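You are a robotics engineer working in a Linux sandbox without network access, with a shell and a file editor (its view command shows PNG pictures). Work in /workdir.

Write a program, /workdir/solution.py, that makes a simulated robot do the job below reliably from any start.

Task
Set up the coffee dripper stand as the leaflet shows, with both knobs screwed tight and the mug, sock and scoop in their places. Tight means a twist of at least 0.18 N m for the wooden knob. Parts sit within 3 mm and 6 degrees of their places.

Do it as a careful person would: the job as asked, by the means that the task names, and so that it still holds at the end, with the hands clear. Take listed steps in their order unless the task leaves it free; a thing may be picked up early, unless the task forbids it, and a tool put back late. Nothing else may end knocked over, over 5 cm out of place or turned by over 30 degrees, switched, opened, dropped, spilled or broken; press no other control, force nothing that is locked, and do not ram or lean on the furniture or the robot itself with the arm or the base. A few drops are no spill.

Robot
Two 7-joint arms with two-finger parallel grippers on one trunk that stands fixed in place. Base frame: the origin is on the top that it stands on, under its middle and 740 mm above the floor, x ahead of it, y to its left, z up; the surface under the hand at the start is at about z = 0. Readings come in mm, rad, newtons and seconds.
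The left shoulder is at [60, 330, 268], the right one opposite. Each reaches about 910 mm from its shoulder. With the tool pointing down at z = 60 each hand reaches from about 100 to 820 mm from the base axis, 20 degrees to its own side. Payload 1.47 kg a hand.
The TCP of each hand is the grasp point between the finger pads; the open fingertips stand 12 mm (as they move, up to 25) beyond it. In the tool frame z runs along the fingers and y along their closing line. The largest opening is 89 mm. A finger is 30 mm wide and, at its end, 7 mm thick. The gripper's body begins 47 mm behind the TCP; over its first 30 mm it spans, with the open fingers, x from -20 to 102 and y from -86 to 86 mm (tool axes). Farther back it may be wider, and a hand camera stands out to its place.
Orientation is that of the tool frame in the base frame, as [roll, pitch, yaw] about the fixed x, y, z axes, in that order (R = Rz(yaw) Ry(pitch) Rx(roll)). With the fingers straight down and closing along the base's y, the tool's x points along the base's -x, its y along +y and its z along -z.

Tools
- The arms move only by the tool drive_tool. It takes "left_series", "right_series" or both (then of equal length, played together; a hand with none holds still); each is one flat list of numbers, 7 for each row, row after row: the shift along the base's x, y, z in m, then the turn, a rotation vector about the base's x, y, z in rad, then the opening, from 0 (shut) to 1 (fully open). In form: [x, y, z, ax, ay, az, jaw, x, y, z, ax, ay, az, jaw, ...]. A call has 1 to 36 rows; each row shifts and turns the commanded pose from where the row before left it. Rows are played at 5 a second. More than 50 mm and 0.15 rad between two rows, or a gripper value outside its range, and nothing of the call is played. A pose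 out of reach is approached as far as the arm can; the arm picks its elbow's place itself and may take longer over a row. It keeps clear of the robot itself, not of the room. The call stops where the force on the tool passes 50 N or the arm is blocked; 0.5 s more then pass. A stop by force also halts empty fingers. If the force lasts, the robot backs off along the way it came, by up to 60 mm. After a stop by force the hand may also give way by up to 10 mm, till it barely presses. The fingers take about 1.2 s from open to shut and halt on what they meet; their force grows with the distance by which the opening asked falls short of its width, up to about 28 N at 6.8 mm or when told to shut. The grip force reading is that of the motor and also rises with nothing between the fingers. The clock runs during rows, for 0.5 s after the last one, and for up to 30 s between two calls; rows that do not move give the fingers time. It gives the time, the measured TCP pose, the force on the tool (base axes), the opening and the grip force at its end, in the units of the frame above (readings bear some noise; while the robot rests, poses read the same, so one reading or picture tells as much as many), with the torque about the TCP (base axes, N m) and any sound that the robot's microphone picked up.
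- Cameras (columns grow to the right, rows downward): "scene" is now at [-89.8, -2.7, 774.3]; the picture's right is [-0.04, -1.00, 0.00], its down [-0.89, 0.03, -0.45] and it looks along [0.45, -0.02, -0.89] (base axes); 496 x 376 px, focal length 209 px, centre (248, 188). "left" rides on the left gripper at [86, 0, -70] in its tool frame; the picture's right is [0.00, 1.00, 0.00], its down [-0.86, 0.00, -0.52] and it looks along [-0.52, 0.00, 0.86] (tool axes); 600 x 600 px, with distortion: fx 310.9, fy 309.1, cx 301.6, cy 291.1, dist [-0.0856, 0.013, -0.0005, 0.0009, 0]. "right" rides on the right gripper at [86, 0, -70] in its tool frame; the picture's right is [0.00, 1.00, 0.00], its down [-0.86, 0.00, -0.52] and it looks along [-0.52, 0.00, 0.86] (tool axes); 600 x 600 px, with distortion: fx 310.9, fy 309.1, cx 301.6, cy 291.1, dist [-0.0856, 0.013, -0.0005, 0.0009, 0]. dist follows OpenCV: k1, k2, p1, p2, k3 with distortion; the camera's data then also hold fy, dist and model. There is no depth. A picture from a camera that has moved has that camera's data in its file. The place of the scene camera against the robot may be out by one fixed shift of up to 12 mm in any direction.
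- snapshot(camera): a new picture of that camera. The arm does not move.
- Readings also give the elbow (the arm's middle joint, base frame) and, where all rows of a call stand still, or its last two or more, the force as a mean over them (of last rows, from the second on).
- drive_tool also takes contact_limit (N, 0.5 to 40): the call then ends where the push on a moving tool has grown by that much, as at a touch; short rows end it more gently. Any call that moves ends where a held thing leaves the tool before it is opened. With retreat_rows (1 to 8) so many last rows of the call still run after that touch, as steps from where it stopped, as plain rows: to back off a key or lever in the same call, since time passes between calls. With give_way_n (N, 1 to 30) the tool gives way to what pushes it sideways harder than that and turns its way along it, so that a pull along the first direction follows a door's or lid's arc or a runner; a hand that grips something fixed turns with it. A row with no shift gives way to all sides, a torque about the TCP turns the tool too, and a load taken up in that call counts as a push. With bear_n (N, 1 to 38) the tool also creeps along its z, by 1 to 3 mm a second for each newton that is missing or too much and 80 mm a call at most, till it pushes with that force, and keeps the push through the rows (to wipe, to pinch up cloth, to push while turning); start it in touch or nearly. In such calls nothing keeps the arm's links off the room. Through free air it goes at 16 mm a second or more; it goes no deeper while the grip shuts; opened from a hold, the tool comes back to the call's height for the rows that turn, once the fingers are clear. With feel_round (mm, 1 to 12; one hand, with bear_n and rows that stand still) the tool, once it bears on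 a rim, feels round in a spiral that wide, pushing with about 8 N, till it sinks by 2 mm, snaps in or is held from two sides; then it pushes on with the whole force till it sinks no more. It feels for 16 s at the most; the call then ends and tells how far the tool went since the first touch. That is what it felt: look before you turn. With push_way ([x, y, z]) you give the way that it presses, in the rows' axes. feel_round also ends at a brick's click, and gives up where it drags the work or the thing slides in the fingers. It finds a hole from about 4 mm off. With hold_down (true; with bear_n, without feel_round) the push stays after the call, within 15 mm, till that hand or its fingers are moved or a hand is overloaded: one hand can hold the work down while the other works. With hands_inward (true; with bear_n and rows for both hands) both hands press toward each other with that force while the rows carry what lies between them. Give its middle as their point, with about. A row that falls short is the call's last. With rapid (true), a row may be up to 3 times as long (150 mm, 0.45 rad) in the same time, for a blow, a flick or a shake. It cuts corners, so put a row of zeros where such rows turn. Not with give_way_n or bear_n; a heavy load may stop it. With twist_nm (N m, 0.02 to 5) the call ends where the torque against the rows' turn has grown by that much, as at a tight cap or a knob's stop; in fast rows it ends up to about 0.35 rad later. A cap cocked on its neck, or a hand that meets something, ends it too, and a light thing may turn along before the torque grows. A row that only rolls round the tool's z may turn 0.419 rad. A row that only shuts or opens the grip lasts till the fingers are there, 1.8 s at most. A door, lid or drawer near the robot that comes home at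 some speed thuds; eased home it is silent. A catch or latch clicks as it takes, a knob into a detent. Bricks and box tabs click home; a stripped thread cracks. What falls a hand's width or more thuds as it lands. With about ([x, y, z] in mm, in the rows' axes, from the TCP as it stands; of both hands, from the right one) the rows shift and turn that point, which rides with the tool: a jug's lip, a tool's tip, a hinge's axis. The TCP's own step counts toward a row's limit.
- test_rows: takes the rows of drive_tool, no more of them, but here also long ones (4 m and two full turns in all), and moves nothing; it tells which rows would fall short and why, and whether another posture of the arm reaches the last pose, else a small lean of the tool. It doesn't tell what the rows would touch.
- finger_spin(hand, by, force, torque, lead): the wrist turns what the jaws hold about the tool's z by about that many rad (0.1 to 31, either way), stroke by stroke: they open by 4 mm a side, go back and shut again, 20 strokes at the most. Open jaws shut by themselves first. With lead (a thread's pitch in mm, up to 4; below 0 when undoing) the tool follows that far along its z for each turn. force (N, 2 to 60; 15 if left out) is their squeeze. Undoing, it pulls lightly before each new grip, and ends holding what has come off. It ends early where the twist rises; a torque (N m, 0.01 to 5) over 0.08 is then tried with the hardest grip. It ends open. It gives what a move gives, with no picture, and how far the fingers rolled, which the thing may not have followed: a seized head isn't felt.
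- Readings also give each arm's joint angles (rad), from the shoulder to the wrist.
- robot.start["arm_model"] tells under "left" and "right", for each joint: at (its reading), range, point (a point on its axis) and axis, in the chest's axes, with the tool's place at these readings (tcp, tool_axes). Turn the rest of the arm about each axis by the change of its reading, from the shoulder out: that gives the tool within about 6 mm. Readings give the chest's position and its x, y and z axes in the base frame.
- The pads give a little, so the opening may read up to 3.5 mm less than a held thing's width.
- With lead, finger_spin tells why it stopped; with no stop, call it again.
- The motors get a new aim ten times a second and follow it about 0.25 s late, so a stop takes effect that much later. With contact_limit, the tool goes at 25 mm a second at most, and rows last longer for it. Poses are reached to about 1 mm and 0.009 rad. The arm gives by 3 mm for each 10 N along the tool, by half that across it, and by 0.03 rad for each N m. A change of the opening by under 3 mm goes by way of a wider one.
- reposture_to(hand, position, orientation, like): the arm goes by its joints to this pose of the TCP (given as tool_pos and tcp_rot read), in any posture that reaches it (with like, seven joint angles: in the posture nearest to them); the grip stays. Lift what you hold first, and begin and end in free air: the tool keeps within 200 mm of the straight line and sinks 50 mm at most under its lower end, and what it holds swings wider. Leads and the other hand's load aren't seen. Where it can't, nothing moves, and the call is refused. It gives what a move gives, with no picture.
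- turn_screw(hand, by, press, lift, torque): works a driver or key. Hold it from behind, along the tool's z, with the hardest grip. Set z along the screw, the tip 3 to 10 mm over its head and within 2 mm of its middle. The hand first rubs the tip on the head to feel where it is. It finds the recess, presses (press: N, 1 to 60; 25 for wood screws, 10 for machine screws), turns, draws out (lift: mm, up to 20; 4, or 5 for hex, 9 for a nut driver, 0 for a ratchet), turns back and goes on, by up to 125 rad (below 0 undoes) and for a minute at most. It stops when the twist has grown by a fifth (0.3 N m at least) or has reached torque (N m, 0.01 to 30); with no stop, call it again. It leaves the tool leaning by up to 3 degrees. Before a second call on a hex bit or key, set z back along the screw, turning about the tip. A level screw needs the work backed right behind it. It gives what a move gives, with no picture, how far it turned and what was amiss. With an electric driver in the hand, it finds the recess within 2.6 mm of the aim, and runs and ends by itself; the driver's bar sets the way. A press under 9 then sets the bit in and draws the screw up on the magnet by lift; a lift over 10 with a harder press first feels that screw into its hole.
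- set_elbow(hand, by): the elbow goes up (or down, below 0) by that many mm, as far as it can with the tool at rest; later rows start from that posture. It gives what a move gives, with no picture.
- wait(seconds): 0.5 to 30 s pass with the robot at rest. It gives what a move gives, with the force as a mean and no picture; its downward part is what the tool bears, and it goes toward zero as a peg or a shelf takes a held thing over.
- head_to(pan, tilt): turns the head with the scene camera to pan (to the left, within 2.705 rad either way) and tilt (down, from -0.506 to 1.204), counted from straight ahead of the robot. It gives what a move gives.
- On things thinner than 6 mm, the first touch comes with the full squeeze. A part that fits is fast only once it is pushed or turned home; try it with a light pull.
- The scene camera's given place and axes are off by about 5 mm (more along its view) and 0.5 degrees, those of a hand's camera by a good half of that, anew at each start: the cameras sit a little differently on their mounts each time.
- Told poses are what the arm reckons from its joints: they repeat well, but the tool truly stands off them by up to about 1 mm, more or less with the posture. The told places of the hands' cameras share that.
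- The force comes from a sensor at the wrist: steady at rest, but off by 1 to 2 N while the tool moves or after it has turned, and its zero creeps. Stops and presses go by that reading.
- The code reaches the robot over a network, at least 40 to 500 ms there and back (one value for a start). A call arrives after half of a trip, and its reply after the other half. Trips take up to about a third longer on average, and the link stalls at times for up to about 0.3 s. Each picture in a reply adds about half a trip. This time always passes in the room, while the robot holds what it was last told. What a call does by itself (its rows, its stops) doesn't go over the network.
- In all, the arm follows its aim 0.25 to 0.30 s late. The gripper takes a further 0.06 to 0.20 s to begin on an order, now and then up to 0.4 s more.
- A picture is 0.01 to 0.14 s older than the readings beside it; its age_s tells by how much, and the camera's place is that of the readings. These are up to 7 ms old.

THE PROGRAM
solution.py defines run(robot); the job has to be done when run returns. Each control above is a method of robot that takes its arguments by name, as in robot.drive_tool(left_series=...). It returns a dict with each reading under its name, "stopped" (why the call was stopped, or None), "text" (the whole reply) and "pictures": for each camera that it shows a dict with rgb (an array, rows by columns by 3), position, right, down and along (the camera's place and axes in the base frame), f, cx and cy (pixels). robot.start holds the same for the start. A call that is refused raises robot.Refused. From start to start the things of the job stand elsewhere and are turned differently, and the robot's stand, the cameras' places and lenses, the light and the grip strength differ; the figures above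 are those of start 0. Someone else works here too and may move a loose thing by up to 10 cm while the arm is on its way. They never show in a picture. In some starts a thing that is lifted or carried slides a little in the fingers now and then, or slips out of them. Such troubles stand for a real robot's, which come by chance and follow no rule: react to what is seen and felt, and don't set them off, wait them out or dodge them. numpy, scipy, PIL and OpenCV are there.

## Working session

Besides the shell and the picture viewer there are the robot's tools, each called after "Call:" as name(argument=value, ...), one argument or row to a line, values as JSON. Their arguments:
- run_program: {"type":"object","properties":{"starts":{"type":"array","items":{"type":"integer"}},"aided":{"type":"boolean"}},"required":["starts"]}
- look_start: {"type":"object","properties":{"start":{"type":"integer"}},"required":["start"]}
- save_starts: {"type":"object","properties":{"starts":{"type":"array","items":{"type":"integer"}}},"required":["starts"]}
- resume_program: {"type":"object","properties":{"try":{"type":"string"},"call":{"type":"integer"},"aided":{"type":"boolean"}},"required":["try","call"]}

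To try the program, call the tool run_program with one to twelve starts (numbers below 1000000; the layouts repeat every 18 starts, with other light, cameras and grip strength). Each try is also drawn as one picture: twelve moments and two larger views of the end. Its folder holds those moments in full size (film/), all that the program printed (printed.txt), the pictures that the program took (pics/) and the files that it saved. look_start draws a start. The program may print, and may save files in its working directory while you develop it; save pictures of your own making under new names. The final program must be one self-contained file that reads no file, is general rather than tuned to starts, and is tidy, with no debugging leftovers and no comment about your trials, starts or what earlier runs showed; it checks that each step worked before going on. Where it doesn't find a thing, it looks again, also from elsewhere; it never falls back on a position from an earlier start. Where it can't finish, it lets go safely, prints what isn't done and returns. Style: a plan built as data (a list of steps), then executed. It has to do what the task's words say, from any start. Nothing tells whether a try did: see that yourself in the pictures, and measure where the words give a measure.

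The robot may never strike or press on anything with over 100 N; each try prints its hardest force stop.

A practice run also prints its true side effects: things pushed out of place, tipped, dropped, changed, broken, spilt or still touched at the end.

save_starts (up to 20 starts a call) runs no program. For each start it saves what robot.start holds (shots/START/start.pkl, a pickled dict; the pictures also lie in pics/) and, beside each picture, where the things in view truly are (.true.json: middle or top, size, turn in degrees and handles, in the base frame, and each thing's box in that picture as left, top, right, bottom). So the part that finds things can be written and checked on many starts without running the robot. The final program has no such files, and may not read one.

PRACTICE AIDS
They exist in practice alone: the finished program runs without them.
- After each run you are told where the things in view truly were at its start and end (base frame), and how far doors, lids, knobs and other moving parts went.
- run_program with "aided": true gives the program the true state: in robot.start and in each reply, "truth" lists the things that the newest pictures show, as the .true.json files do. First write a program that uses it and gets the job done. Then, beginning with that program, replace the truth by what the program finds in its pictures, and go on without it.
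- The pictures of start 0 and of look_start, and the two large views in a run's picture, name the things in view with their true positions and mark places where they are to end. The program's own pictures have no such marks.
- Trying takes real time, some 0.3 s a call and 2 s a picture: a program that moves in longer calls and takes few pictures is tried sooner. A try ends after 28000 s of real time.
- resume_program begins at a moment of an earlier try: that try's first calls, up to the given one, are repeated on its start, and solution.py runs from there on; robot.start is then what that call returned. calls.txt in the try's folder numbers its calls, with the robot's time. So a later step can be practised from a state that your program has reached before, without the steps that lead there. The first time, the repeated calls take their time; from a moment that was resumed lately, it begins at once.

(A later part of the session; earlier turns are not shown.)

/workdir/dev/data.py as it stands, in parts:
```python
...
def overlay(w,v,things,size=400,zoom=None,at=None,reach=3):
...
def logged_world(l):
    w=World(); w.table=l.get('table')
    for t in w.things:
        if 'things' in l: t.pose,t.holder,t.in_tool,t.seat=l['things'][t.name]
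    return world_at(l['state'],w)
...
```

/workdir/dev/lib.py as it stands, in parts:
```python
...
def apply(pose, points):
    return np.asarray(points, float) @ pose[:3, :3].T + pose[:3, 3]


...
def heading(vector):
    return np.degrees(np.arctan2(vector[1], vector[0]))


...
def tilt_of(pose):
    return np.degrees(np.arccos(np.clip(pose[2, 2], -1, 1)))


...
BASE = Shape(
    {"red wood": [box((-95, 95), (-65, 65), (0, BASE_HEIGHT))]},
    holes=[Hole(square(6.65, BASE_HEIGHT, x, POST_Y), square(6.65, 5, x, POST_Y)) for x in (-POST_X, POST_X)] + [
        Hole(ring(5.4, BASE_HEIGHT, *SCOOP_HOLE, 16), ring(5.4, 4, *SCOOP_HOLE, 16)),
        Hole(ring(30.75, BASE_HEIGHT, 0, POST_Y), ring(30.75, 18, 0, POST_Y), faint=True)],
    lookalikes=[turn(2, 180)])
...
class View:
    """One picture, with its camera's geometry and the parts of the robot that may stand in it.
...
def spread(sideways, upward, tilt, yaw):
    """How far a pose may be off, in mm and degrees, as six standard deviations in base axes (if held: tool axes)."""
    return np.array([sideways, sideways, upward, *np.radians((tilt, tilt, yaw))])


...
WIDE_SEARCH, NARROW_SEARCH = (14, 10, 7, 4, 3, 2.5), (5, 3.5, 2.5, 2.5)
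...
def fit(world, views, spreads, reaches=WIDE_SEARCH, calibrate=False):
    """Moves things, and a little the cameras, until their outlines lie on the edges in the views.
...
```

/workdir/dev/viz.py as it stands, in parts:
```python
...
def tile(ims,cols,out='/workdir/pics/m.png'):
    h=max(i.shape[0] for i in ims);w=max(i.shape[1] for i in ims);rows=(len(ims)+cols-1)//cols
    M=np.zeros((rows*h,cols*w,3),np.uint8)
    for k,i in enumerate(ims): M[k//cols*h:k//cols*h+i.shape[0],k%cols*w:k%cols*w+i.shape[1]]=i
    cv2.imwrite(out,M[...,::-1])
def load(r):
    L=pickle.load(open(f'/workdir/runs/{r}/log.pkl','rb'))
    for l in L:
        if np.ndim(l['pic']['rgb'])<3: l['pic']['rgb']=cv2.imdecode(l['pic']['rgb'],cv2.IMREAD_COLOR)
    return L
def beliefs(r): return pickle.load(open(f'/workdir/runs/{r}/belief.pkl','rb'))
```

```bash
cd /workdir/dev; export OMP_NUM_THREADS=1 OPENBLAS_NUM_THREADS=1; cat > t.py <<'E'
from data import *
import sys
r=sys.argv[1]
L=load(r); last=None
for i,l in enumerate(L):
    b=l['things']['base'][0]
    if b is None: continue
    t=[t for t in l['truth'] or [] if t['name']=='dripper base']
    s='%s %.1f tilt %.1f'%(apply(b,BASE.centre).round(1),heading(b[:3,0]),tilt_of(b))
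    if s!=last: print(i,l['call'],l['cam'],s,[(x['centre'],x['yaw']) for x in t],l['stack'][2:5])
    last=s
E
python3 t.py 017_start118
```

```text
10 20 left [383.1 -11.9  11.2] -13.8 tilt 0.1 [([384.0, -11.0, 11.0], -14.0)] ['calibrate', 'persist', 'get_bearings']
16 36 right [383.1 -11.9  11.7] -13.9 tilt 0.3 [([384.0, -11.0, 11.0], -14.0)] ['inspect', 'carry', 'advance']
22 72 left [384.4 -11.8  11.3] -13.8 tilt 0.1 [([384.0, -11.0, 11.0], -14.0)] ['fit_in', 'carry', 'advance']
24 76 left [384.1 -11.8  11.3] -13.7 tilt 0.0 [([384.0, -11.0, 11.0], -14.0)] ['new', '<lambda>', 'persist']
26 79 left [384.2 -11.6  11.5] -13.9 tilt 0.3 [([384.0, -11.0, 11.0], -14.0)] ['inspect', '<lambda>', 'persist']
34 125 left [384.6 -11.6  11.3] -13.7 tilt 0.6 [([384.0, -11.0, 11.0], -14.0)] ['fit_in', 'carry', 'advance']
36 134 right [385.  -10.4  11.2] -14.0 tilt 0.5 [([384.0, -11.0, 11.0], -14.0)] ['look_round', 'measure_load', 'fit_in']
39 161 left [384.1 -11.4  11.6] -13.9 tilt 0.5 [([384.0, -11.0, 11.0], -14.0)] ['fit_in', 'carry', 'advance']
41 165 left [384.3 -11.6  11.4] -13.9 tilt 0.3 [([384.0, -11.0, 11.0], -14.0)] ['new', '<lambda>', 'persist']
43 168 right [383.8 -11.7  11.9] -13.7 tilt 0.3 [([384.0, -11.0, 11.0], -14.0)] ['inspect', 'carry', 'advance']
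49 202 left [383.  -11.   11.9] -13.9 tilt 0.2 [([384.0, -11.0, 11.0], -14.0)] ['fit_in', 'carry', 'advance']
51 206 left [383.  -10.6  12.1] -13.5 tilt 0.4 [([384.0, -11.0, 11.0], -14.0)] ['new', '<lambda>', 'persist']
53 209 left [383.2 -10.8  12.4] -13.6 tilt 0.5 [([384.0, -11.0, 11.0], -14.0)] ['inspect', 'carry', 'advance']
59 237 left [383.9 -11.2  12. ] -13.4 tilt 0.4 [([384.0, -11.0, 11.0], -14.0)] ['fit_in', 'carry', 'advance']
61 241 left [383.8 -11.2  11.8] -13.5 tilt 0.7 [([384.0, -11.0, 11.0], -14.0)] ['new', '<lambda>', 'persist']
63 245 left [383.8 -11.1  11.6] -13.5 tilt 1.2 [([384.0, -11.0, 11.0], -14.0)] ['inspect', '<lambda>', 'persist']
71 279 left [383.2 -11.3  11.3] -13.7 tilt 0.4 [([384.0, -11.0, 11.0], -14.0)] ['fit_in', 'carry', 'advance']
73 284 left [383.5 -11.1  11.3] -13.6 tilt 0.3 [([384.0, -11.0, 11.0], -14.0)] ['new', '<lambda>', 'persist']
75 290 left [384.3 -11.1  11.5] -13.6 tilt 0.5 [([384.0, -11.0, 11.0], -14.0)] ['new', 'approach', 'screw_down']
76 297 left [384.7 -10.8  11.9] -13.6 tilt 0.5 [([384.0, -11.0, 11.0], -14.0)] ['new', 'approach', 'screw_down']
77 441 left [384.7 -10.6  11.9] -13.6 tilt 0.4 [([384.0, -11.0, 11.0], -14.0)] ['new', '<lambda>', 'persist']
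79 444 left [385.3 -10.8  12.2] -13.7 tilt 0.5 [([384.0, -11.0, 11.0], -14.0)] ['inspect', 'carry', 'advance']
85 472 left [383.2 -11.2  11.4] -13.6 tilt 0.4 [([384.0, -11.0, 11.0], -14.0)] ['fit_in', 'carry', 'advance']
89 483 left [382.9 -11.   11.1] -13.5 tilt 0.5 [([384.0, -11.0, 11.0], -14.0)] ['new', 'approach', 'screw_down']
90 486 left [384.  -10.3  11.3] -13.8 tilt 0.4 [([384.0, -11.0, 11.0], -14.0)] ['new', 'approach', 'screw_down']
91 571 left [384.4 -10.2  11.5] -13.8 tilt 0.3 [([384.0, -11.0, 11.0], -14.0)] ['new', '<lambda>', 'persist']
93 574 right [384.4 -10.3  11.6] -13.7 tilt 0.2 [([384.0, -11.0, 11.0], -14.0)] ['look_round', 'check', 'new']
95 581 right [383.5 -11.   10.7] -13.8 tilt 0.2 [([384.0, -11.0, 11.0], -14.0)] ['inspect', 'carry', 'advance']
101 617 left [383.7 -10.9  11.2] -13.7 tilt 0.9 [([384.0, -11.0, 11.0], -14.0)] ['fit_in', 'carry', 'advance']
103 621 left [383.9 -11.1  11.3] -13.5 tilt 0.9 [([384.0, -11.0, 11.0], -14.0)] ['new', '<lambda>', 'persist']
105 624 left [384.1 -11.2  11.6] -13.5 tilt 0.9 [([384.0, -11.0, 11.0], -14.0)] ['inspect', 'carry', 'advance']
111 657 left [383.3 -10.9  10.8] -13.6 tilt 0.4 [([384.0, -11.0, 11.0], -14.0)] ['fit_in', 'carry', 'advance']
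113 661 left [383.5 -10.8  10.5] -13.6 tilt 0.2 [([384.0, -11.0, 11.0], -14.0)] ['new', '<lambda>', 'persist']
115 670 right [383.2 -10.6  10.6] -13.6 tilt 0.7 [([384.0, -11.0, 11.0], -14.0)] ['new', 'approach', 'turn_in_seat']
116 677 right [384.4 -11.5  11.2] -13.6 tilt 0.8 [([384.0, -11.0, 11.0], -14.0)] ['new', 'approach', 'turn_in_seat']
117 682 left [383.8 -10.6  11.5] -13.1 tilt 0.9 [([384.0, -11.0, 11.0], -14.0)] ['new', '<lambda>', 'persist']
119 687 right [384.6 -10.9  11.5] -13.9 tilt 0.7 [([384.0, -11.0, 11.0], -14.0)] ['new', 'approach', 'turn_in_seat']
120 694 right [384.  -12.1  11.9] -13.8 tilt 0.2 [([384.0, -11.0, 11.0], -14.0)] ['new', 'approach', 'turn_in_seat']
121 698 right [383.9 -12.9  12.4] -13.8 tilt 0.1 [([384.0, -11.0, 11.0], -14.0)] ['new', 'approach', 'turn_in_seat']
122 704 right [383.7 -12.7  12.5] -13.8 tilt 0.1 [([384.0, -11.0, 11.0], -14.0)] ['new', 'approach', 'turn_in_seat']
123 709 left [383.6 -12.7  12.9] -13.8 tilt 0.1 [([384.0, -11.0, 11.0], -14.0)] ['new', '<lambda>', 'persist']
125 713 right [384.1 -11.4  12.5] -13.7 tilt 0.8 [([384.0, -11.0, 11.0], -14.0)] ['look_round', 'check', 'new']
127 720 left [382.7 -11.5  11.8] -13.6 tilt 0.9 [([384.0, -11.0, 11.0], -14.0)] ['new', 'approach', 'turn_in_seat']
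128 727 left [384.2 -11.3  11.9] -13.3 tilt 0.7 [([384.0, -11.0, 11.0], -14.0)] ['new', 'approach', 'turn_in_seat']
129 732 left [384.1 -11.   12.1] -13.7 tilt 0.5 [([384.0, -11.0, 11.0], -14.0)] ['new', '<lambda>', 'persist']
131 736 left [384.2 -10.3  11.9] -13.7 tilt 0.6 [([384.0, -11.0, 11.0], -14.0)] ['look_round', 'check', 'new']
133 740 right [383.3 -10.3  11.6] -13.7 tilt 1.0 [([384.0, -11.0, 11.0], -14.0)] ['inspect', 'carry', 'advance']
141 805 left [382.7 -11.3  11.6] -14.3 tilt 0.7 [([383.0, -12.0, 11.0], -15.0)] ['look_round', 'measure_load', 'fit_in']
144 851 left [381.9 -12.5  11.6] -14.8 tilt 0.6 [([383.0, -13.0, 11.0], -16.0)] ['look_round', 'measure_load', 'fit_in']
147 898 left [381.6 -13.7  11.7] -15.7 tilt 0.7 [([382.0, -14.0, 11.0], -16.0)] ['look_round', 'measure_load', 'fit_in']
150 908 left [380.4 -14.4  11.3] -16.1 tilt 0.7 [([382.0, -14.0, 11.0], -16.0)] ['look_round', 'measure_load', 'fit_in']
153 953 left [380.6 -14.5  11.6] -16.2 tilt 0.7 [([381.0, -15.0, 11.0], -17.0)] ['look_round', 'measure_load', 'fit_in']
156 972 left [379.9 -14.7  12. ] -17.0 tilt 0.8 [([381.0, -15.0, 11.0], -17.0)] ['look_round', 'measure_load', 'fit_in']
```

```bash
cd /workdir; grep -n "knob B\|TROUBLE\|VERDICT" runs/017_start121/trace.txt | cut -c1-170 | tail -60
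```

```text
155: 435  880    still knob B True [0. 0.] belief [402.1  20.2 238.2] -155/0 true [402.0, 20.0, 239.0] 133/0
156: 441  888    on stand knob B 1 0.19/32 [   0.     5.5    0.  -108.9] belief [402.1  20.2 238.2] -155/0 true [402.0, 20.0, 239.0] 133/0
157: 441  888    still knob B False [0. 0.] belief [402.1  20.2 238.2] -155/0 true [402.0, 20.0, 239.0] 133/0
158: 442  891   TROUBLE the knob B is not where it was
160: 444  893    on stand knob B 1 0.00/0 [   0.     5.5    0.  -108.9] belief [402.1  20.2 238.2] -155/0 true [402.0, 20.0, 239.0] 133/0
161: 444  893    still knob B True [0. 0.] belief [402.1  20.2 238.2] -155/0 true [402.0, 20.0, 239.0] 133/0
162: 448  898    on stand knob B 1 0.24/33 [   0.     5.5    0.  -108.9] belief [402.1  20.2 238.2] -155/0 true [402.0, 20.0, 239.0] 133/0
163: 448  898    still knob B False [0. 0.] belief [402.1  20.2 238.2] -155/0 true [402.0, 20.0, 239.0] 133/0
164: 449  901   TROUBLE the knob B is not where it was
166: 451  903    on stand knob B 1 0.00/0 [   0.     5.5    0.  -108.9] belief [402.1  20.2 238.2] -155/0 true [402.0, 20.0, 239.0] 133/0
167: 451  903    still knob B True [0. 0.] belief [402.1  20.2 238.2] -155/0 true [402.0, 20.0, 239.0] 133/0
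168: 458  913    on stand knob B 1 0.19/32 [   0.     5.5    0.  -108.9] belief [402.1  20.2 238.2] -155/0 true [402.0, 20.0, 239.0] 133/0
169: 458  913    still knob B False [0. 0.] belief [402.1  20.2 238.2] -155/0 true [402.0, 20.0, 239.0] 133/0
170: 459  916   TROUBLE the knob B is not where it was
172: 461  918    on stand knob B 1 0.00/0 [   0.     5.5    0.  -108.9] belief [402.1  20.2 238.2] -155/0 true [402.0, 20.0, 239.0] 133/0
173: 461  918    still knob B True [0. 0.] belief [402.1  20.2 238.2] -155/0 true [402.0, 20.0, 239.0] 133/0
174: 468  927    on stand knob B 1 0.15/33 [   0.     5.5    0.  -108.9] belief [402.1  20.2 238.2] -155/0 true [402.0, 20.0, 239.0] 133/0
175: 468  927    still knob B False [0. 0.] belief [402.1  20.2 238.2] -155/0 true [402.0, 20.0, 239.0] 133/0
176: 469  930   TROUBLE the knob B is not where it was
178: 471  932    on stand knob B 1 0.00/0 [   0.     5.5    0.  -108.9] belief [402.1  20.2 238.2] -155/0 true [402.0, 20.0, 239.0] 133/0
179: 471  932    still knob B True [0. 0.] belief [402.1  20.2 238.2] -155/0 true [402.0, 20.0, 239.0] 133/0
180: 474  936    on stand knob B 1 0.23/31 [   0.     5.5    0.  -108.9] belief [402.1  20.2 238.2] -155/0 true [402.0, 20.0, 239.0] 133/0
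181: 474  936    still knob B False [0. 0.] belief [402.1  20.2 238.2] -155/0 true [402.0, 20.0, 239.0] 133/0
182: 475  939   TROUBLE the knob B is not where it was
184: 477  941    on stand knob B 1 0.00/0 [   0.     5.5    0.  -108.9] belief [402.1  20.2 238.2] -155/0 true [402.0, 20.0, 239.0] 133/0
185: 477  941    still knob B True [0. 0.] belief [402.1  20.2 238.2] -155/0 true [402.0, 20.0, 239.0] 133/0
186: 484  951    on stand knob B 1 0.19/31 [   0.     5.5    0.  -108.9] belief [402.1  20.2 238.2] -155/0 true [402.0, 20.0, 239.0] 133/0
187: 484  951    still knob B False [0. 0.] belief [402.1  20.2 238.2] -155/0 true [402.0, 20.0, 239.0] 133/0
188: 485  954   TROUBLE the knob B is not where it was
190: 487  955    on stand knob B 1 0.00/0 [   0.     5.5    0.  -108.9] belief [402.1  20.2 238.2] -155/0 true [402.0, 20.0, 239.0] 133/0
191: 487  955    still knob B True [0. 0.] belief [402.1  20.2 238.2] -155/0 true [402.0, 20.0, 239.0] 133/0
192: 494  965    on stand knob B 1 0.15/33 [   0.     5.5    0.  -108.9] belief [402.1  20.2 238.2] -155/0 true [402.0, 20.0, 239.0] 133/0
193: 494  965    still knob B False [0. 0.] belief [402.1  20.2 238.2] -155/0 true [402.0, 20.0, 239.0] 133/0
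194: 495  968   TROUBLE the knob B is not where it was
196: 497  970    on stand knob B 1 0.00/0 [   0.     5.5    0.  -108.9] belief [402.1  20.2 238.2] -155/0 true [402.0, 20.0, 239.0] 133/0
197: 497  970    still knob B True [0. 0.] belief [402.1  20.2 238.2] -155/0 true [402.0, 20.0, 239.0] 133/0
198: 500  974    on stand knob B 1 0.19/31 [   0.     5.5    0.  -108.9] belief [402.1  20.2 238.2] -155/0 true [402.0, 20.0, 239.0] 133/0
199: 500  974    still knob B False [0. 0.] belief [402.1  20.2 238.2] -155/0 true [402.0, 20.0, 239.0] 133/0
200: 501  977   TROUBLE the knob B is not where it was
202: 503  978    on stand knob B 1 0.00/0 [   0.     5.5    0.  -108.9] belief [402.1  20.2 238.2] -155/0 true [402.0, 20.0, 239.0] 133/0
203: 503  978    still knob B True [0. 0.] belief [402.1  20.2 238.2] -155/0 true [402.0, 20.0, 239.0] 133/0
204: 508  986    on stand knob B 1 0.12/32 [   0.     5.5    0.  -108.9] belief [402.1  20.2 238.2] -155/0 true [402.0, 20.0, 239.0] 133/0
205: 508  986    still knob B False [0. 0.] belief [402.1  20.2 238.2] -155/0 true [402.0, 20.0, 239.0] 133/0
206: 509  988   TROUBLE the knob B is not where it was
208: 511  990    on stand knob B 1 0.00/0 [   0.     5.5    0.  -108.9] belief [402.1  20.2 238.2] -155/0 true [402.0, 20.0, 239.0] 133/0
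209: 511  990    still knob B True [0. 0.] belief [402.1  20.2 238.2] -155/0 true [402.0, 20.0, 239.0] 133/0
210: 518 1000    on stand knob B 1 0.19/32 [   0.     5.5    0.  -108.9] belief [402.1  20.2 238.2] -155/0 true [402.0, 20.0, 239.0] 133/0
211: 518 1000    still knob B False [0. 0.] belief [402.1  20.2 238.2] -155/0 true [402.0, 20.0, 239.0] 133/0
212: 519 1003   TROUBLE the knob B is not where it was
214: 521 1005    on stand knob B 1 0.00/0 [   0.     5.5    0.  -108.9] belief [402.1  20.2 238.2] -155/0 true [402.0, 20.0, 239.0] 133/0
215: 521 1005    still knob B True [0. 0.] belief [402.1  20.2 238.2] -155/0 true [402.0, 20.0, 239.0] 133/0
216: 528 1014    on stand knob B 1 0.16/31 [   0.     5.5    0.  -108.9] belief [402.1  20.2 238.2] -155/0 true [402.0, 20.0, 239.0] 133/0
217: 528 1014    still knob B False [0. 0.] belief [402.1  20.2 238.2] -155/0 true [402.0, 20.0, 239.0] 133/0
218: 529 1017   TROUBLE the knob B is not where it was
220: 531 1019    on stand knob B 1 0.00/0 [   0.     5.5    0.  -108.9] belief [402.1  20.2 238.2] -155/0 true [402.0, 20.0, 239.0] 133/0
221: 531 1019    still knob B True [0. 0.] belief [402.1  20.2 238.2] -155/0 true [402.0, 20.0, 239.0] 133/0
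222: 538 1029    on stand knob B 1 0.20/30 [   0.     5.5    0.  -108.9] belief [402.1  20.2 238.2] -155/0 true [402.0, 20.0, 239.0] 133/0
223: 538 1029    still knob B False [0. 0.] belief [402.1  20.2 238.2] -155/0 true [402.0, 20.0, 239.0] 133/0
224: 539 1032   TROUBLE the knob B is not where it was
225: 543 1039 VERDICT mug [0 1 0] t0 y-4; post A [1 1 0] t0; post B [-1  0  0] t0; top [0 1 0] t0; knob A [1 1 0] t0; knob B [-1  0  6] t0; sock [-260 -164 -129] t0 y92; 
```

```bash
cd /workdir; grep  "mug" runs/017_start112/trace.txt | cut -c1-150 | head -60; grep  "mug" runs/017_start114/trace.txt | cut -c1-150 | head -30;  grep  "mug" runs/017_start121/trace.txt | cut -c1-150 | head -20
```

```text
  18   35    loose mug 5 0.72/283 belief [434.9 -51.5  33.1] -51/0 true [436.0, -53.0, 33.0] -51/0
  36  103 == mug into the recess
  38  110    loose mug 1 0.67/134 belief [436.6 -52.9  33.2] -51/0 true [436.0, -53.0, 33.0] -51/0
  38  110   leg mug ('right', True, np.float64(3.2)) cpu 0
  42  118    still mug True [1.1 0. ] belief [436.5 -51.8  33.3] -51/0 true [436.0, -53.0, 33.0] -51/0
  48  127    still mug True [0.5 2.3] belief [436.1 -51.6  33.3] -54/0 true [436.0, -53.0, 33.0] -51/0
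  61  150    on stand mug 3 0.67/572 [ 1.9 25.6  1.7  2.9] belief [345.1 159.5  77.8] 118/1 true [345.0, 161.0, 76.0] 117/0
  68  159    on stand mug 2 0.68/315 [0.2 1.2 1.1 1. ] belief [344.7 159.2  52.7] 116/2 true [345.0, 161.0, 51.0] 114/2
  72  164    on stand mug 2 0.66/351 [2.4 0.7 1.8 3.7] belief [345.8 158.2  51.9] 119/2 true [346.0, 160.0, 51.0] 115/0
  72  164   checked mug False [0.  0.  0.  3.7]
  72  164 == mug into the recess
  72  164    turn mug -4
  75  170    on stand mug 1 0.86/179 [0.7 1.  0.2 9. ] belief [344.7 158.3  52.4] 124/0 true [346.0, 160.0, 51.0] 115/0
  75  170    still mug True [1.4 5.3] belief [344.7 158.3  52.4] 124/0 true [346.0, 160.0, 51.0] 115/0
  78  175    on stand mug 1 0.75/234 [0.9 0.4 0.2 7.9] belief [345.1 158.4  51.8] 123/0 true [346.0, 160.0, 51.0] 115/0
  78  175    still mug True [0.6 1.2] belief [345.1 158.4  51.8] 123/0 true [346.0, 160.0, 51.0] 115/0
  84  183    on stand mug 2 0.85/209 [0.7 0.9 0.3 5.1] belief [346.  158.1  52.3] 120/0 true [347.0, 160.0, 51.0] 111/0
  84  183   checked mug False [0.  0.  0.  5.1]
  84  183 == mug into the recess
  84  183    turn mug -5
  86  187    on stand mug 1 0.88/177 [0.6 1.  0.3 5.1] belief [345.9 158.3  52.4] 120/0 true [347.0, 160.0, 51.0] 111/0
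  86  187    still mug True [1.3 0.3] belief [345.9 158.3  52.4] 120/0 true [347.0, 160.0, 51.0] 111/0
  89  191    on stand mug 1 0.75/231 [ 0.9  0.4  0.2 -2.3] belief [347.3 159.4  51.9] 113/0 true [347.0, 160.0, 51.0] 111/0
  89  191    still mug False [0.7 7.3] belief [347.3 159.4  51.9] 113/0 true [347.0, 160.0, 51.0] 111/0
  90  194   TROUBLE the mug is not where it was
  90  194 == mug into the recess
  92  194    on stand mug 2 0.94/213 [ 0.7  1.1  0.2 -3.9] belief [347.5 158.7  52.5] 111/0 true [347.0, 160.0, 51.0] 111/0
  92  194   checked mug False [ 0.   0.   0.  -3.9]
  92  194 == mug into the recess
  92  194    turn mug 4
  94  198    on stand mug 1 0.86/181 [ 3.5  1.8  3.9 -4.5] belief [347.5 157.4  52.4] 110/4 true [347.0, 160.0, 51.0] 111/0
  94  198    still mug True [3.3 4. ] belief [347.5 157.4  52.4] 110/4 true [347.0, 160.0, 51.0] 111/0
  99  205    on stand mug 1 0.61/233 [ 4.2  2.4  5.  -5.7] belief [348.2 157.5  52.6] 109/5 true [347.0, 160.0, 51.0] 111/0
  99  205    still mug True [1.6 2.2] belief [348.2 157.5  52.6] 109/5 true [347.0, 160.0, 51.0] 111/0
 105  213    on stand mug 2 0.88/210 [ 3.5  2.   5.  -1.1] belief [347.2 157.1  52.4] 114/5 true [346.0, 161.0, 51.0] 115/0
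 109  225    on stand mug 2 0.74/306 [ 1.8 -0.2  0.6  4.9] belief [345.3 159.9  51.2] 120/0 true [346.0, 161.0, 51.0] 115/0
 109  225   checked mug False [0.  0.  0.  4.9]
 109  225 == mug into the recess
 109  225    turn mug -5
 112  232    on stand mug 1 0.89/179 [1.2 0.7 0.4 0.4] belief [347.2 160.1  52.1] 115/0 true [346.0, 161.0, 51.0] 115/0
 112  232    still mug True [2.4 4.3] belief [347.2 160.1  52.1] 115/0 true [346.0, 161.0, 51.0] 115/0
 117  239    on stand mug 1 0.83/234 [1.3 0.3 0.5 1.1] belief [347.5 160.3  51.7] 116/0 true [346.0, 161.0, 51.0] 115/0
 117  239    still mug True [0.8 0.8] belief [347.5 160.3  51.7] 116/0 true [346.0, 161.0, 51.0] 115/0
 123  247    on stand mug 2 0.87/222 [ 1.8  0.8  0.2 -4.8] belief [348.9 160.1  52.1] 110/0 true [348.0, 161.0, 51.0] 110/0
 123  247   checked mug False [ 0.   0.   0.  -4.8]
 123  247 == mug into the recess
 123  247    turn mug 5
 125  251    on stand mug 1 0.79/178 [ 3.7  1.4  4.1 -4.9] belief [349.7 158.9  51.8] 110/4 true [348.0, 161.0, 51.0] 110/0
 125  251    still mug True [3.6 4.2] belief [349.7 158.9  51.8] 110/4 true [348.0, 161.0, 51.0] 110/0
 132  261    on stand mug 1 0.81/230 [ 1.6  0.2  0.7 -3.9] belief [348.9 160.7  51.5] 111/1 true [348.0, 161.0, 51.0] 110/0
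 132  261    still mug True [4.2 3.9] belief [348.9 160.7  51.5] 111/1 true [348.0, 161.0, 51.0] 110/0
 138  268    on stand mug 2 0.89/213 [1.6 0.6 0.4 0.1] belief [347.6 159.7  51.9] 115/0 true [347.0, 161.0, 51.0] 114/0
 138  268   checked mug True [0.  0.  0.  0.1]
 762 1509    on stand mug 3 0.73/182 [ 1.9 -0.5  0.5 -0. ] belief [347.9 161.8  51.1] 114/1 true [347.0, 162.0, 51.0] 113/0
 762 1509   checked mug True [ 0.  0.  0. -0.]
 764 1528 VERDICT mug [1 1 0] t0 y-1; post A [0 0 0] t0; post B [0 1 0] t0; top [1 0 0] t0; knob A [0 0 0] t0; knob B [0 1 0] t0; sock [1 0 0] t0 y0; 
  18   32    loose mug 5 0.80/100 belief [ 203.7 -225.9   33. ] -144/0 true [200.0, -222.0, 33.0] -142/0
  33   90 == mug into the recess
  35  101    loose mug 1 0.78/142 belief [ 200.5 -222.8   33. ] -142/0 true [200.0, -222.0, 33.0] -142/0
  35  101   leg mug ('left', True, np.float64(3.8)) cpu 0
  40  110    still mug False [0. 0.] belief [ 200.5 -222.8   33. ] -142/0 true [200.0, -222.0, 33.0] -142/0
  40  110   TROUBLE the mug is not where it was
  40  110 == mug into the recess
  42  113    loose mug 1 0.00/144 belief [ 200.5 -222.8   33. ] -142/0 true [200.0, -222.0, 33.0] -142/0
  42  113    FIND AGAIN mug
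  42  113    loose mug 1 0.59/123 belief [ 130.8 -174.6   33. ] -29/0 true [111.0, -177.0, 33.0] -146/0
  44  118    loose mug 1 0.44/178 belief [ 130.8 -174.6   33. ] -29/0 true [111.0, -177.0, 33.0] -146/0
  44  118    FIND AGAIN mug
  44  118    loose mug 1 0.60/139 belief [ 122.5 -159.3   33. ] 73/0 true [111.0, -177.0, 33.0] -146/0
  46  124    loose mug 1 0.59/145 belief [ 121.1 -158.9   33. ] 91/0 true [111.0, -177.0, 33.0] -146/0
  46  124   leg mug ('left', True, np.float64(3.9)) cpu 0
  52  135    still mug False [ 1. 13.] belief [ 118.6 -158.3   33.1] 104/0 true [111.0, -177.0, 33.0] -146/0
  52  135   TROUBLE the mug is not where it was
  52  135 == mug into the recess
  54  138    loose mug 1 0.50/158 belief [ 119.3 -158.9   33.1] 98/0 true [111.0, -177.0, 33.0] -146/0
  54  138   leg mug ('left', True, np.float64(4.0)) cpu 0
  56  141    still mug True [0. 0.] belief [ 119.3 -158.9   33.1] 98/0 true [111.0, -177.0, 33.0] -146/0
  63  149    still mug True [1.  0.5] belief [ 120.  -159.4   33.3] 99/0 true [111.0, -177.0, 33.0] -146/0
  77  187    on stand mug 3 0.73/453 [ 2.  27.   0.3 -0. ] belief [331.6  83.4  78.9] -78/0 true [339.0, 103.0, 78.0] 42/0
  86  198    on stand mug 2 0.63/336 [ 0.6  0.7  0.2 -0.3] belief [332.5  84.8  52.5] -78/0 true [340.0, 104.0, 51.0] 42/0
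  90  203    on stand mug 2 0.65/385 [ 0.7  0.9  0.3 -4.1] belief [332.2  85.5  52.6] -82/0 true [340.0, 105.0, 51.0] 42/0
  90  203   checked mug False [ 0.   0.   0.  -4.1]
  90  203 == mug into the recess
  90  203    turn mug 4
  95  212    on stand mug 1 0.89/179 [ 0.7  0.7  0.5 -3.7] belief [333.2  84.6  52.8] -81/0 true [340.0, 105.0, 51.0] 42/0
  95  212    still mug True [1.7 0.6] belief [333.2  84.6  52.8] -81/0 true [340.0, 105.0, 51.0] 42/0
  31  103    loose mug 9 0.48/176 belief [ 149.4 -235.9   33. ] -148/0 true [168.0, -241.0, 33.0] -65/0
  34  111    loose mug 10 0.66/219 belief [ 167.5 -241.7   32.9] -64/0 true [168.0, -241.0, 33.0] -65/0
  52  146 == mug into the recess
  54  152    loose mug 1 0.69/172 belief [ 166.1 -241.3   32.9] -65/0 true [168.0, -241.0, 33.0] -65/0
  54  152   leg mug ('left', True, np.float64(4.0)) cpu 0
  60  165    still mug True [1.4 0.1] belief [ 167.5 -241.5   33. ] -65/0 true [168.0, -241.0, 33.0] -65/0
  63  168    still mug True [0.4 0.3] belief [ 167.8 -241.1   33. ] -65/0 true [168.0, -241.0, 33.0] -65/0
  76  221    on stand mug 3 0.66/485 [ 2.2 25.3  1.4  0.4] belief [342.5  66.9  76.2] -165/2 true [343.0, 66.0, 76.0] -165/0
  85  233    on stand mug 2 0.74/325 [0.2 1.  0.5 0.1] belief [345.   65.8  51.8] -165/1 true [344.0, 65.0, 52.0] -165/0
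  89  238    on stand mug 2 0.80/363 [0.3 0.8 0.1 3.2] belief [344.9  65.5  51.5] -162/0 true [344.0, 66.0, 51.0] -165/0
  89  238   checked mug False [0.  0.  0.  3.2]
  89  238 == mug into the recess
  89  238    turn mug -3
  96  254    on stand mug 1 0.84/173 [0.8 0.8 0.2 3.2] belief [344.6  65.6  51.7] -162/0 true [344.0, 66.0, 51.0] -165/0
  96  254    still mug True [1.2 0.7] belief [344.6  65.6  51.7] -162/0 true [344.0, 66.0, 51.0] -165/0
 103  264    on stand mug 1 0.77/226 [0.7 0.4 0.  3.1] belief [344.4  65.7  51.4] -162/0 true [344.0, 66.0, 51.0] -165/0
 103  264    still mug True [0.5 0.2] belief [344.4  65.7  51.4] -162/0 true [344.0, 66.0, 51.0] -165/0
 109  271    on stand mug 2 0.84/220 [0.7 0.6 0.2 0.3] belief [343.8  65.2  51.9] -165/0 true [344.0, 66.0, 51.0] -168/0
 109  271   checked mug True [ 0.  -0.   0.   0.3]
 543 1039 VERDICT mug [0 1 0] t0 y-4; post A [1 1 0] t0; post B [-1  0  0] t0; top [0 1 0] t0; knob A [1 1 0] t0; knob B [-1  0  6] t0; sock [-260 -16
```

```bash
cd /workdir/dev; export OMP_NUM_THREADS=1 OPENBLAS_NUM_THREADS=1; cat > t.py <<'E'
from data import *
import sys
def shot(r,calls,name,ims):
    L=load(r)
    for i,l in enumerate(L):
        if l['call'] in calls:
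            nxt=L[i+1]; w=logged_world(l); w2=logged_world(nxt); th=w[name]
            if th.pose is None: continue
            if not th.holder and w2[name].pose is not None: th.pose=w2[name].pose
            v=View(l['cam'],l['pic'],w,l['mounts'][l['cam']].copy())
            fit(w,[v],{th:spread(3,3,.1,.1)},NARROW_SEARCH)
            im=overlay(w,v,[th],320); cv2.putText(im,'%s %d'%(r[-3:],l['call']),(3,14),0,.5,(255,255,0)); ims.append(im)
ims=[]
shot('017_start112',[71,72,75,78,84,89,108,109],'mug',ims); shot('017_start114',[46,52,54,63],'mug',ims)
tile(ims,4)
E
python3 t.py
```

```text
(no output)
```

View /workdir/pics/m.png

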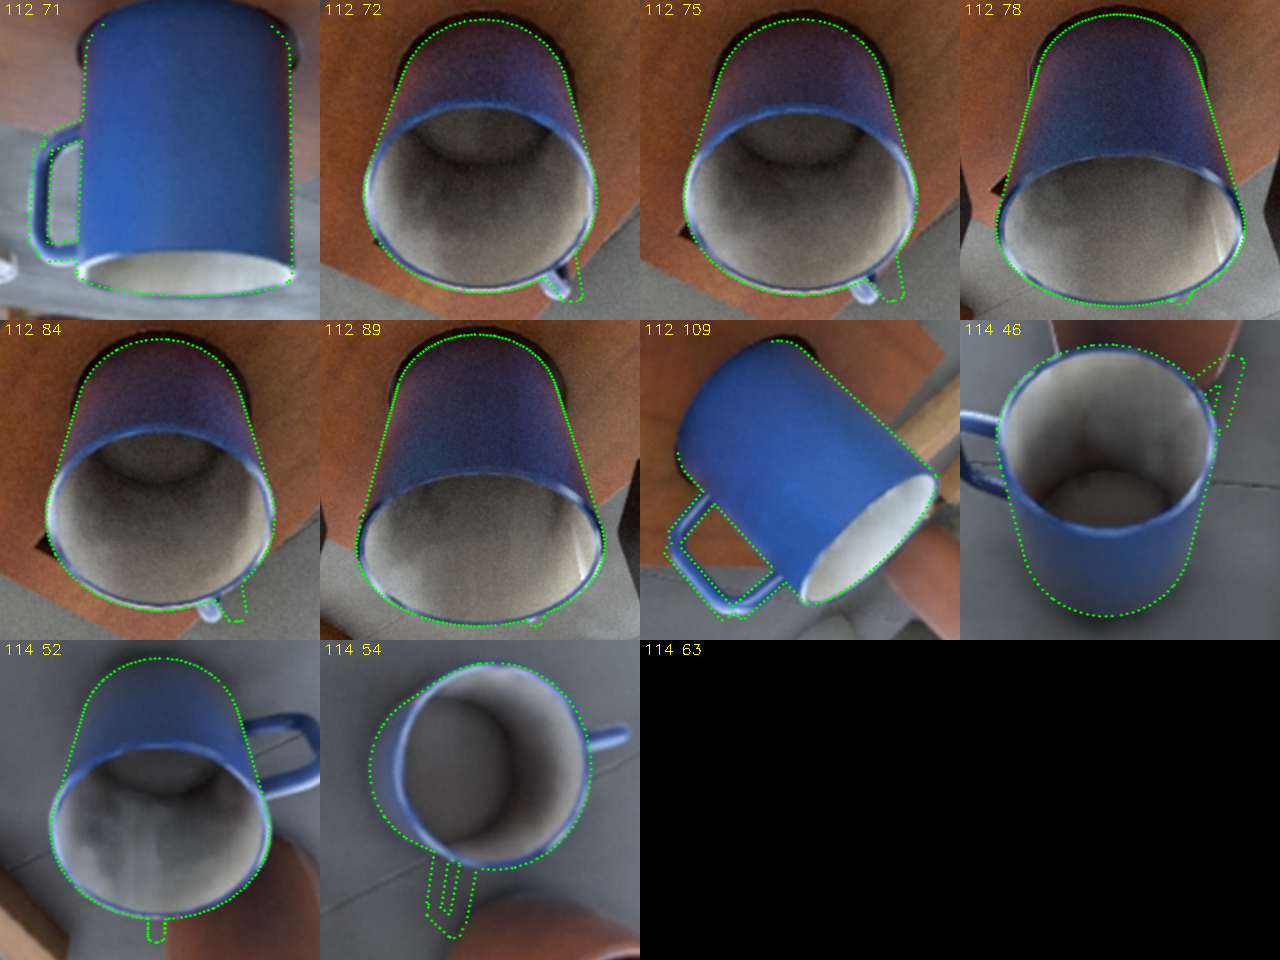

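```bash
cd /workdir/dev; cat feas.py; cat diag.py; cat plan_view.py; sed -n 764,800p ../runs/017_start118/calls.txt | cut -c1-200
```

```text
from diag import *
ims=[]
for lay in map(int,sys.argv[1:]):
    out=[]
    for k,st in enumerate(PLAN):
        w,m,body,eyes,wk=at_step(lay,k) if k==0 else (w,m,body,eyes,wk)
        if k==0: c=np.array([300,100,0.]); im=draw(w,c+(0,0,2600),c,380,900); 
        if w[st.part].pose is None: out.append(st.part+':-'); continue
        t=time.time()
        leg=wk.next_leg(st,w[st.part]); r='NONE' if leg is None else '%s%s(%.0f)'%(leg.hand[0],'' if leg.end.final else '+',leg.cost)
        if leg and st.askew and leg.end.final: r+='@%.0f'%heading((inverse(wk.goal(st))@leg.end.pose)[:3,0])
        out.append('%s:%s%s'%(st.part,r,' %.0fs'%(time.time()-t) if time.time()-t>5 else ''))
        w[st.part].seat=st.seat; w[st.part].pose=w['base'].pose@st.seat
    print(lay,w['base'].centre[:2].round(),'%.0f'%heading(w['base'].pose[:3,0]),'  '.join(out),flush=True)
from mock import *
def at_step(lay,k):
    w,m,body,eyes,wk=setup(lay)
    for st in PLAN[:k]: w[st.part].seat=st.seat; w[st.part].pose=w['base'].pose@st.seat
    return w,m,body,eyes,wk
def row(P,pl):
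    g=sum(P.guesses(pl)); s=''
    for i,(h,gr) in enumerate(P.keys):
        if i==len(P.grasps): s+=' | '
        if not np.isfinite(g[i]): s+='.'
        else: x=next(P.stances(h,gr,pl),None); s+='x' if x is None else str(min(9,int(x.strain)))
    return s
def diag(lay,k):
    w,m,body,eyes,wk=at_step(lay,k); st=PLAN[k]; t=w[st.part]; P=Planner(w,t); print('--',lay,t.name,t.centre.round(),'base',w['base'].centre.round(),heading(w['base'].pose[:3,0]).round(),'grasps',len(P.grasps),'of',len(t.shape.grasps))
    if t.shape is SCOOP: P.grasps=[g for g in P.grasps if not g.for_turning]; P.keys=list(itertools.product(HANDS,P.grasps))
    for name,pl in [("src",Place(t.pose))]+[("g%d"%a,Place(wk.goal(st)@turn(2,a))) for a in (range(0,360,30) if t.shape is SCOOP else [0])]:
        print(name.ljust(5),row(P,pl),pl.lift)
    c=w['base'].centre; return [draw(w,c+(0,0,1000),c,500,500)]
if __name__=='__main__':
    ims=[]
    for a in sys.argv[1:]: ims+=diag(*map(int,a.split(',')))
    tile(ims,3)
from mock import *
def flat(w,size=330,span=1300,c=(250,150)):
    k=size/span; im=np.full((size,size,3),235,np.uint8)
    pr=lambda P:np.c_[size/2-(P[:,1]-c[1])*k,size/2-(P[:,0]-c[0])*k].astype(np.int32)
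    cv2.fillPoly(im,[pr(apply(w.table,square(1,0)*np.r_[TABLE_HALF,0]))],(170,170,170))
    col={'red wood':(170,80,30),'light wood':(235,200,130),'brass':(220,200,0),'clay':(160,90,80),'cloth':(255,255,210),'blue':(40,80,200),'paper':(250,250,220)}
    for s in COLUMNS+TRUNK[1:3]: cv2.fillPoly(im,[cv2.convexHull(pr(s.corners))],(60,60,70))
    for t in w.located():
        for s,cc in zip(t.shape.solids,t.shape.colours): cv2.fillPoly(im,[cv2.convexHull(pr(apply(t.pose,s.corners)))],col[cc])
    cv2.circle(im,tuple(pr(apply(w['base'].pose,[(*SCOOP_HOLE,0)]))[0]),3,(0,255,0),-1)
    return im
if __name__=='__main__':
    ims=[]
    for lay in range(18):
        w=setup(lay)[0]; im=flat(w); cv2.putText(im,str(lay),(5,20),0,.7,(255,0,0),2); ims.append(im)
    tile(ims,6)
764 1494.8 s drive_tool
765 1496.1 s drive_tool
766 1497.4 s drive_tool
767 1498.7 s drive_tool
768 1500.0 s drive_tool
769 1502.1 s drive_tool
770 1503.4 s drive_tool
771 1504.3 s drive_tool
772 1505.7 s drive_tool
773 1507.0 s drive_tool
774 1508.3 s drive_tool
775 1509.6 s drive_tool
776 1511.7 s drive_tool
777 1513.0 s drive_tool
778 1513.9 s drive_tool
779 1515.2 s drive_tool
780 1516.6 s drive_tool
781 1517.9 s drive_tool
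782 1519.2 s drive_tool
783 1521.3 s drive_tool
784 1522.6 s drive_tool
785 1523.5 s drive_tool
786 1524.8 s drive_tool
787 1526.2 s drive_tool
788 1527.5 s drive_tool
789 1528.8 s drive_tool
790 1530.0 s drive_tool
791 1531.0 s drive_tool
792 1532.0 s drive_tool
793 1533.3 s drive_tool
794 1534.6 s drive_tool
795 1535.9 s drive_tool
796 1537.2 s drive_tool
797 1539.3 s drive_tool
798 1540.6 s drive_tool
799 1541.9 s drive_tool
800 1545.1 s reposture_to
```

```bash
cd /workdir/dev; export OMP_NUM_THREADS=1 OPENBLAS_NUM_THREADS=1; cat > t.py <<'E'
from data import *
B=beliefs('017_start118')
for c in range(764,802):
    b=B[c]; s=b['state']; k=b['next'][1]
    print(c,b['next'][0],{a:v for a,v in k.items() if 'series' not in a and a not in('like','position','orientation')},s['right_tool_pos'],s['right_force'],s['stopped'] and s['stopped'][:40])
E
python3 t.py
```

```text
764 drive_tool {} [442.7, -79.9, 105.7] [0.0, 0.1, -0.1] None
765 drive_tool {} [442.2, -83.0, 103.1] [0.0, 0.0, -0.2] None
766 drive_tool {} [441.8, -82.9, 80.5] [0.0, 0.0, 0.1] None
767 drive_tool {} [442.9, -83.1, 80.3] [-0.1, 0.0, -0.1] None
768 drive_tool {} [442.2, -83.3, 81.0] [-0.1, 0.1, -0.3] None
769 drive_tool {} [442.2, -83.2, 80.1] [-0.1, -0.1, -0.3] None
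770 drive_tool {'contact_limit': 4.0} [442.1, -83.2, 80.1] [0.1, 0.1, -0.3] None
771 drive_tool {} [443.0, -82.8, 61.7] [-0.1, -0.2, 0.9] stopped in row 7 (right hand): the force
772 drive_tool {} [441.2, -82.9, 80.6] [-0.3, 0.0, -0.1] None
773 drive_tool {} [443.9, -83.9, 80.5] [0.0, -0.2, 0.0] None
774 drive_tool {} [443.2, -82.9, 80.5] [-0.1, -0.2, -0.1] None
775 drive_tool {} [443.2, -82.9, 80.5] [0.1, -0.3, -0.2] None
776 drive_tool {} [443.3, -82.9, 80.4] [-0.2, -0.1, 0.0] None
777 drive_tool {'contact_limit': 4.0} [444.2, -82.8, 80.3] [0.0, -0.1, 0.0] None
778 drive_tool {} [443.4, -83.1, 61.7] [-0.8, -0.2, 1.2] stopped in row 7 (right hand): the force
779 drive_tool {} [443.1, -83.1, 80.6] [0.1, -0.2, -0.4] None
780 drive_tool {} [440.9, -83.3, 80.2] [0.2, -0.1, -0.1] None
781 drive_tool {} [442.3, -83.3, 80.6] [0.2, -0.1, 0.0] None
782 drive_tool {} [441.0, -83.2, 80.4] [0.0, 0.1, 0.0] None
783 drive_tool {} [440.8, -83.3, 80.4] [0.0, 0.1, 0.0] None
784 drive_tool {'contact_limit': 4.0} [440.8, -83.3, 80.4] [0.0, 0.1, 0.0] None
785 drive_tool {} [442.5, -82.8, 61.7] [0.0, -0.5, 1.2] stopped in row 7 (right hand): the force
786 drive_tool {} [439.9, -82.4, 80.8] [0.0, -0.2, 0.2] None
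787 drive_tool {} [442.9, -82.8, 80.5] [0.0, 0.2, 0.2] None
788 drive_tool {} [442.8, -81.5, 80.4] [0.0, 0.0, 0.0] None
789 drive_tool {} [441.9, -82.4, 80.0] [0.1, 0.1, 0.0] None
790 drive_tool {} [442.0, -82.3, 80.9] [0.1, -0.1, -0.2] None
791 drive_tool {'contact_limit': 4.0} [442.8, -81.4, 80.0] [-0.1, -0.2, 0.0] None
792 drive_tool {} [442.9, -81.4, 77.7] [-0.1, 0.1, 0.3] stopped in row 3 (right hand): the force
793 drive_tool {} [441.8, -82.5, 80.7] [0.1, 0.1, -0.3] None
794 drive_tool {} [442.9, -83.7, 80.1] [0.1, 0.1, -0.1] None
795 drive_tool {} [441.9, -84.6, 80.3] [0.0, 0.2, -0.1] None
796 drive_tool {} [442.2, -84.6, 81.2] [0.2, 0.2, -0.1] None
797 drive_tool {} [442.1, -83.2, 80.6] [0.0, 0.1, -0.3] None
798 drive_tool {'contact_limit': 4.0} [442.5, -84.4, 80.5] [0.0, 0.3, -0.2] None
799 drive_tool {} [442.5, -83.9, 61.8] [0.3, 0.5, 1.2] stopped in row 7 (right hand): the force
800 drive_tool {} [442.2, -85.3, 79.6] [-0.1, -0.2, 0.0] None
801 reposture_to {'hand': 'right'} [442.0, -85.0, 104.4] [-0.2, -0.1, -0.2] None
```

```bash
cd /workdir/dev; export OMP_NUM_THREADS=1 OPENBLAS_NUM_THREADS=1; time python3 plan_view.py; (timeout 1500 python3 feas.py 0 1 2 3 4 5 6 7 8 > /tmp/feasA.txt 2>&1 &) ; (timeout 1500 python3 feas.py 9 10 11 12 13 14 15 16 17 > /tmp/feasB.txt 2>&1 &)
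```

```text
real	0m4.022s
user	0m3.362s
sys	0m0.485s
```

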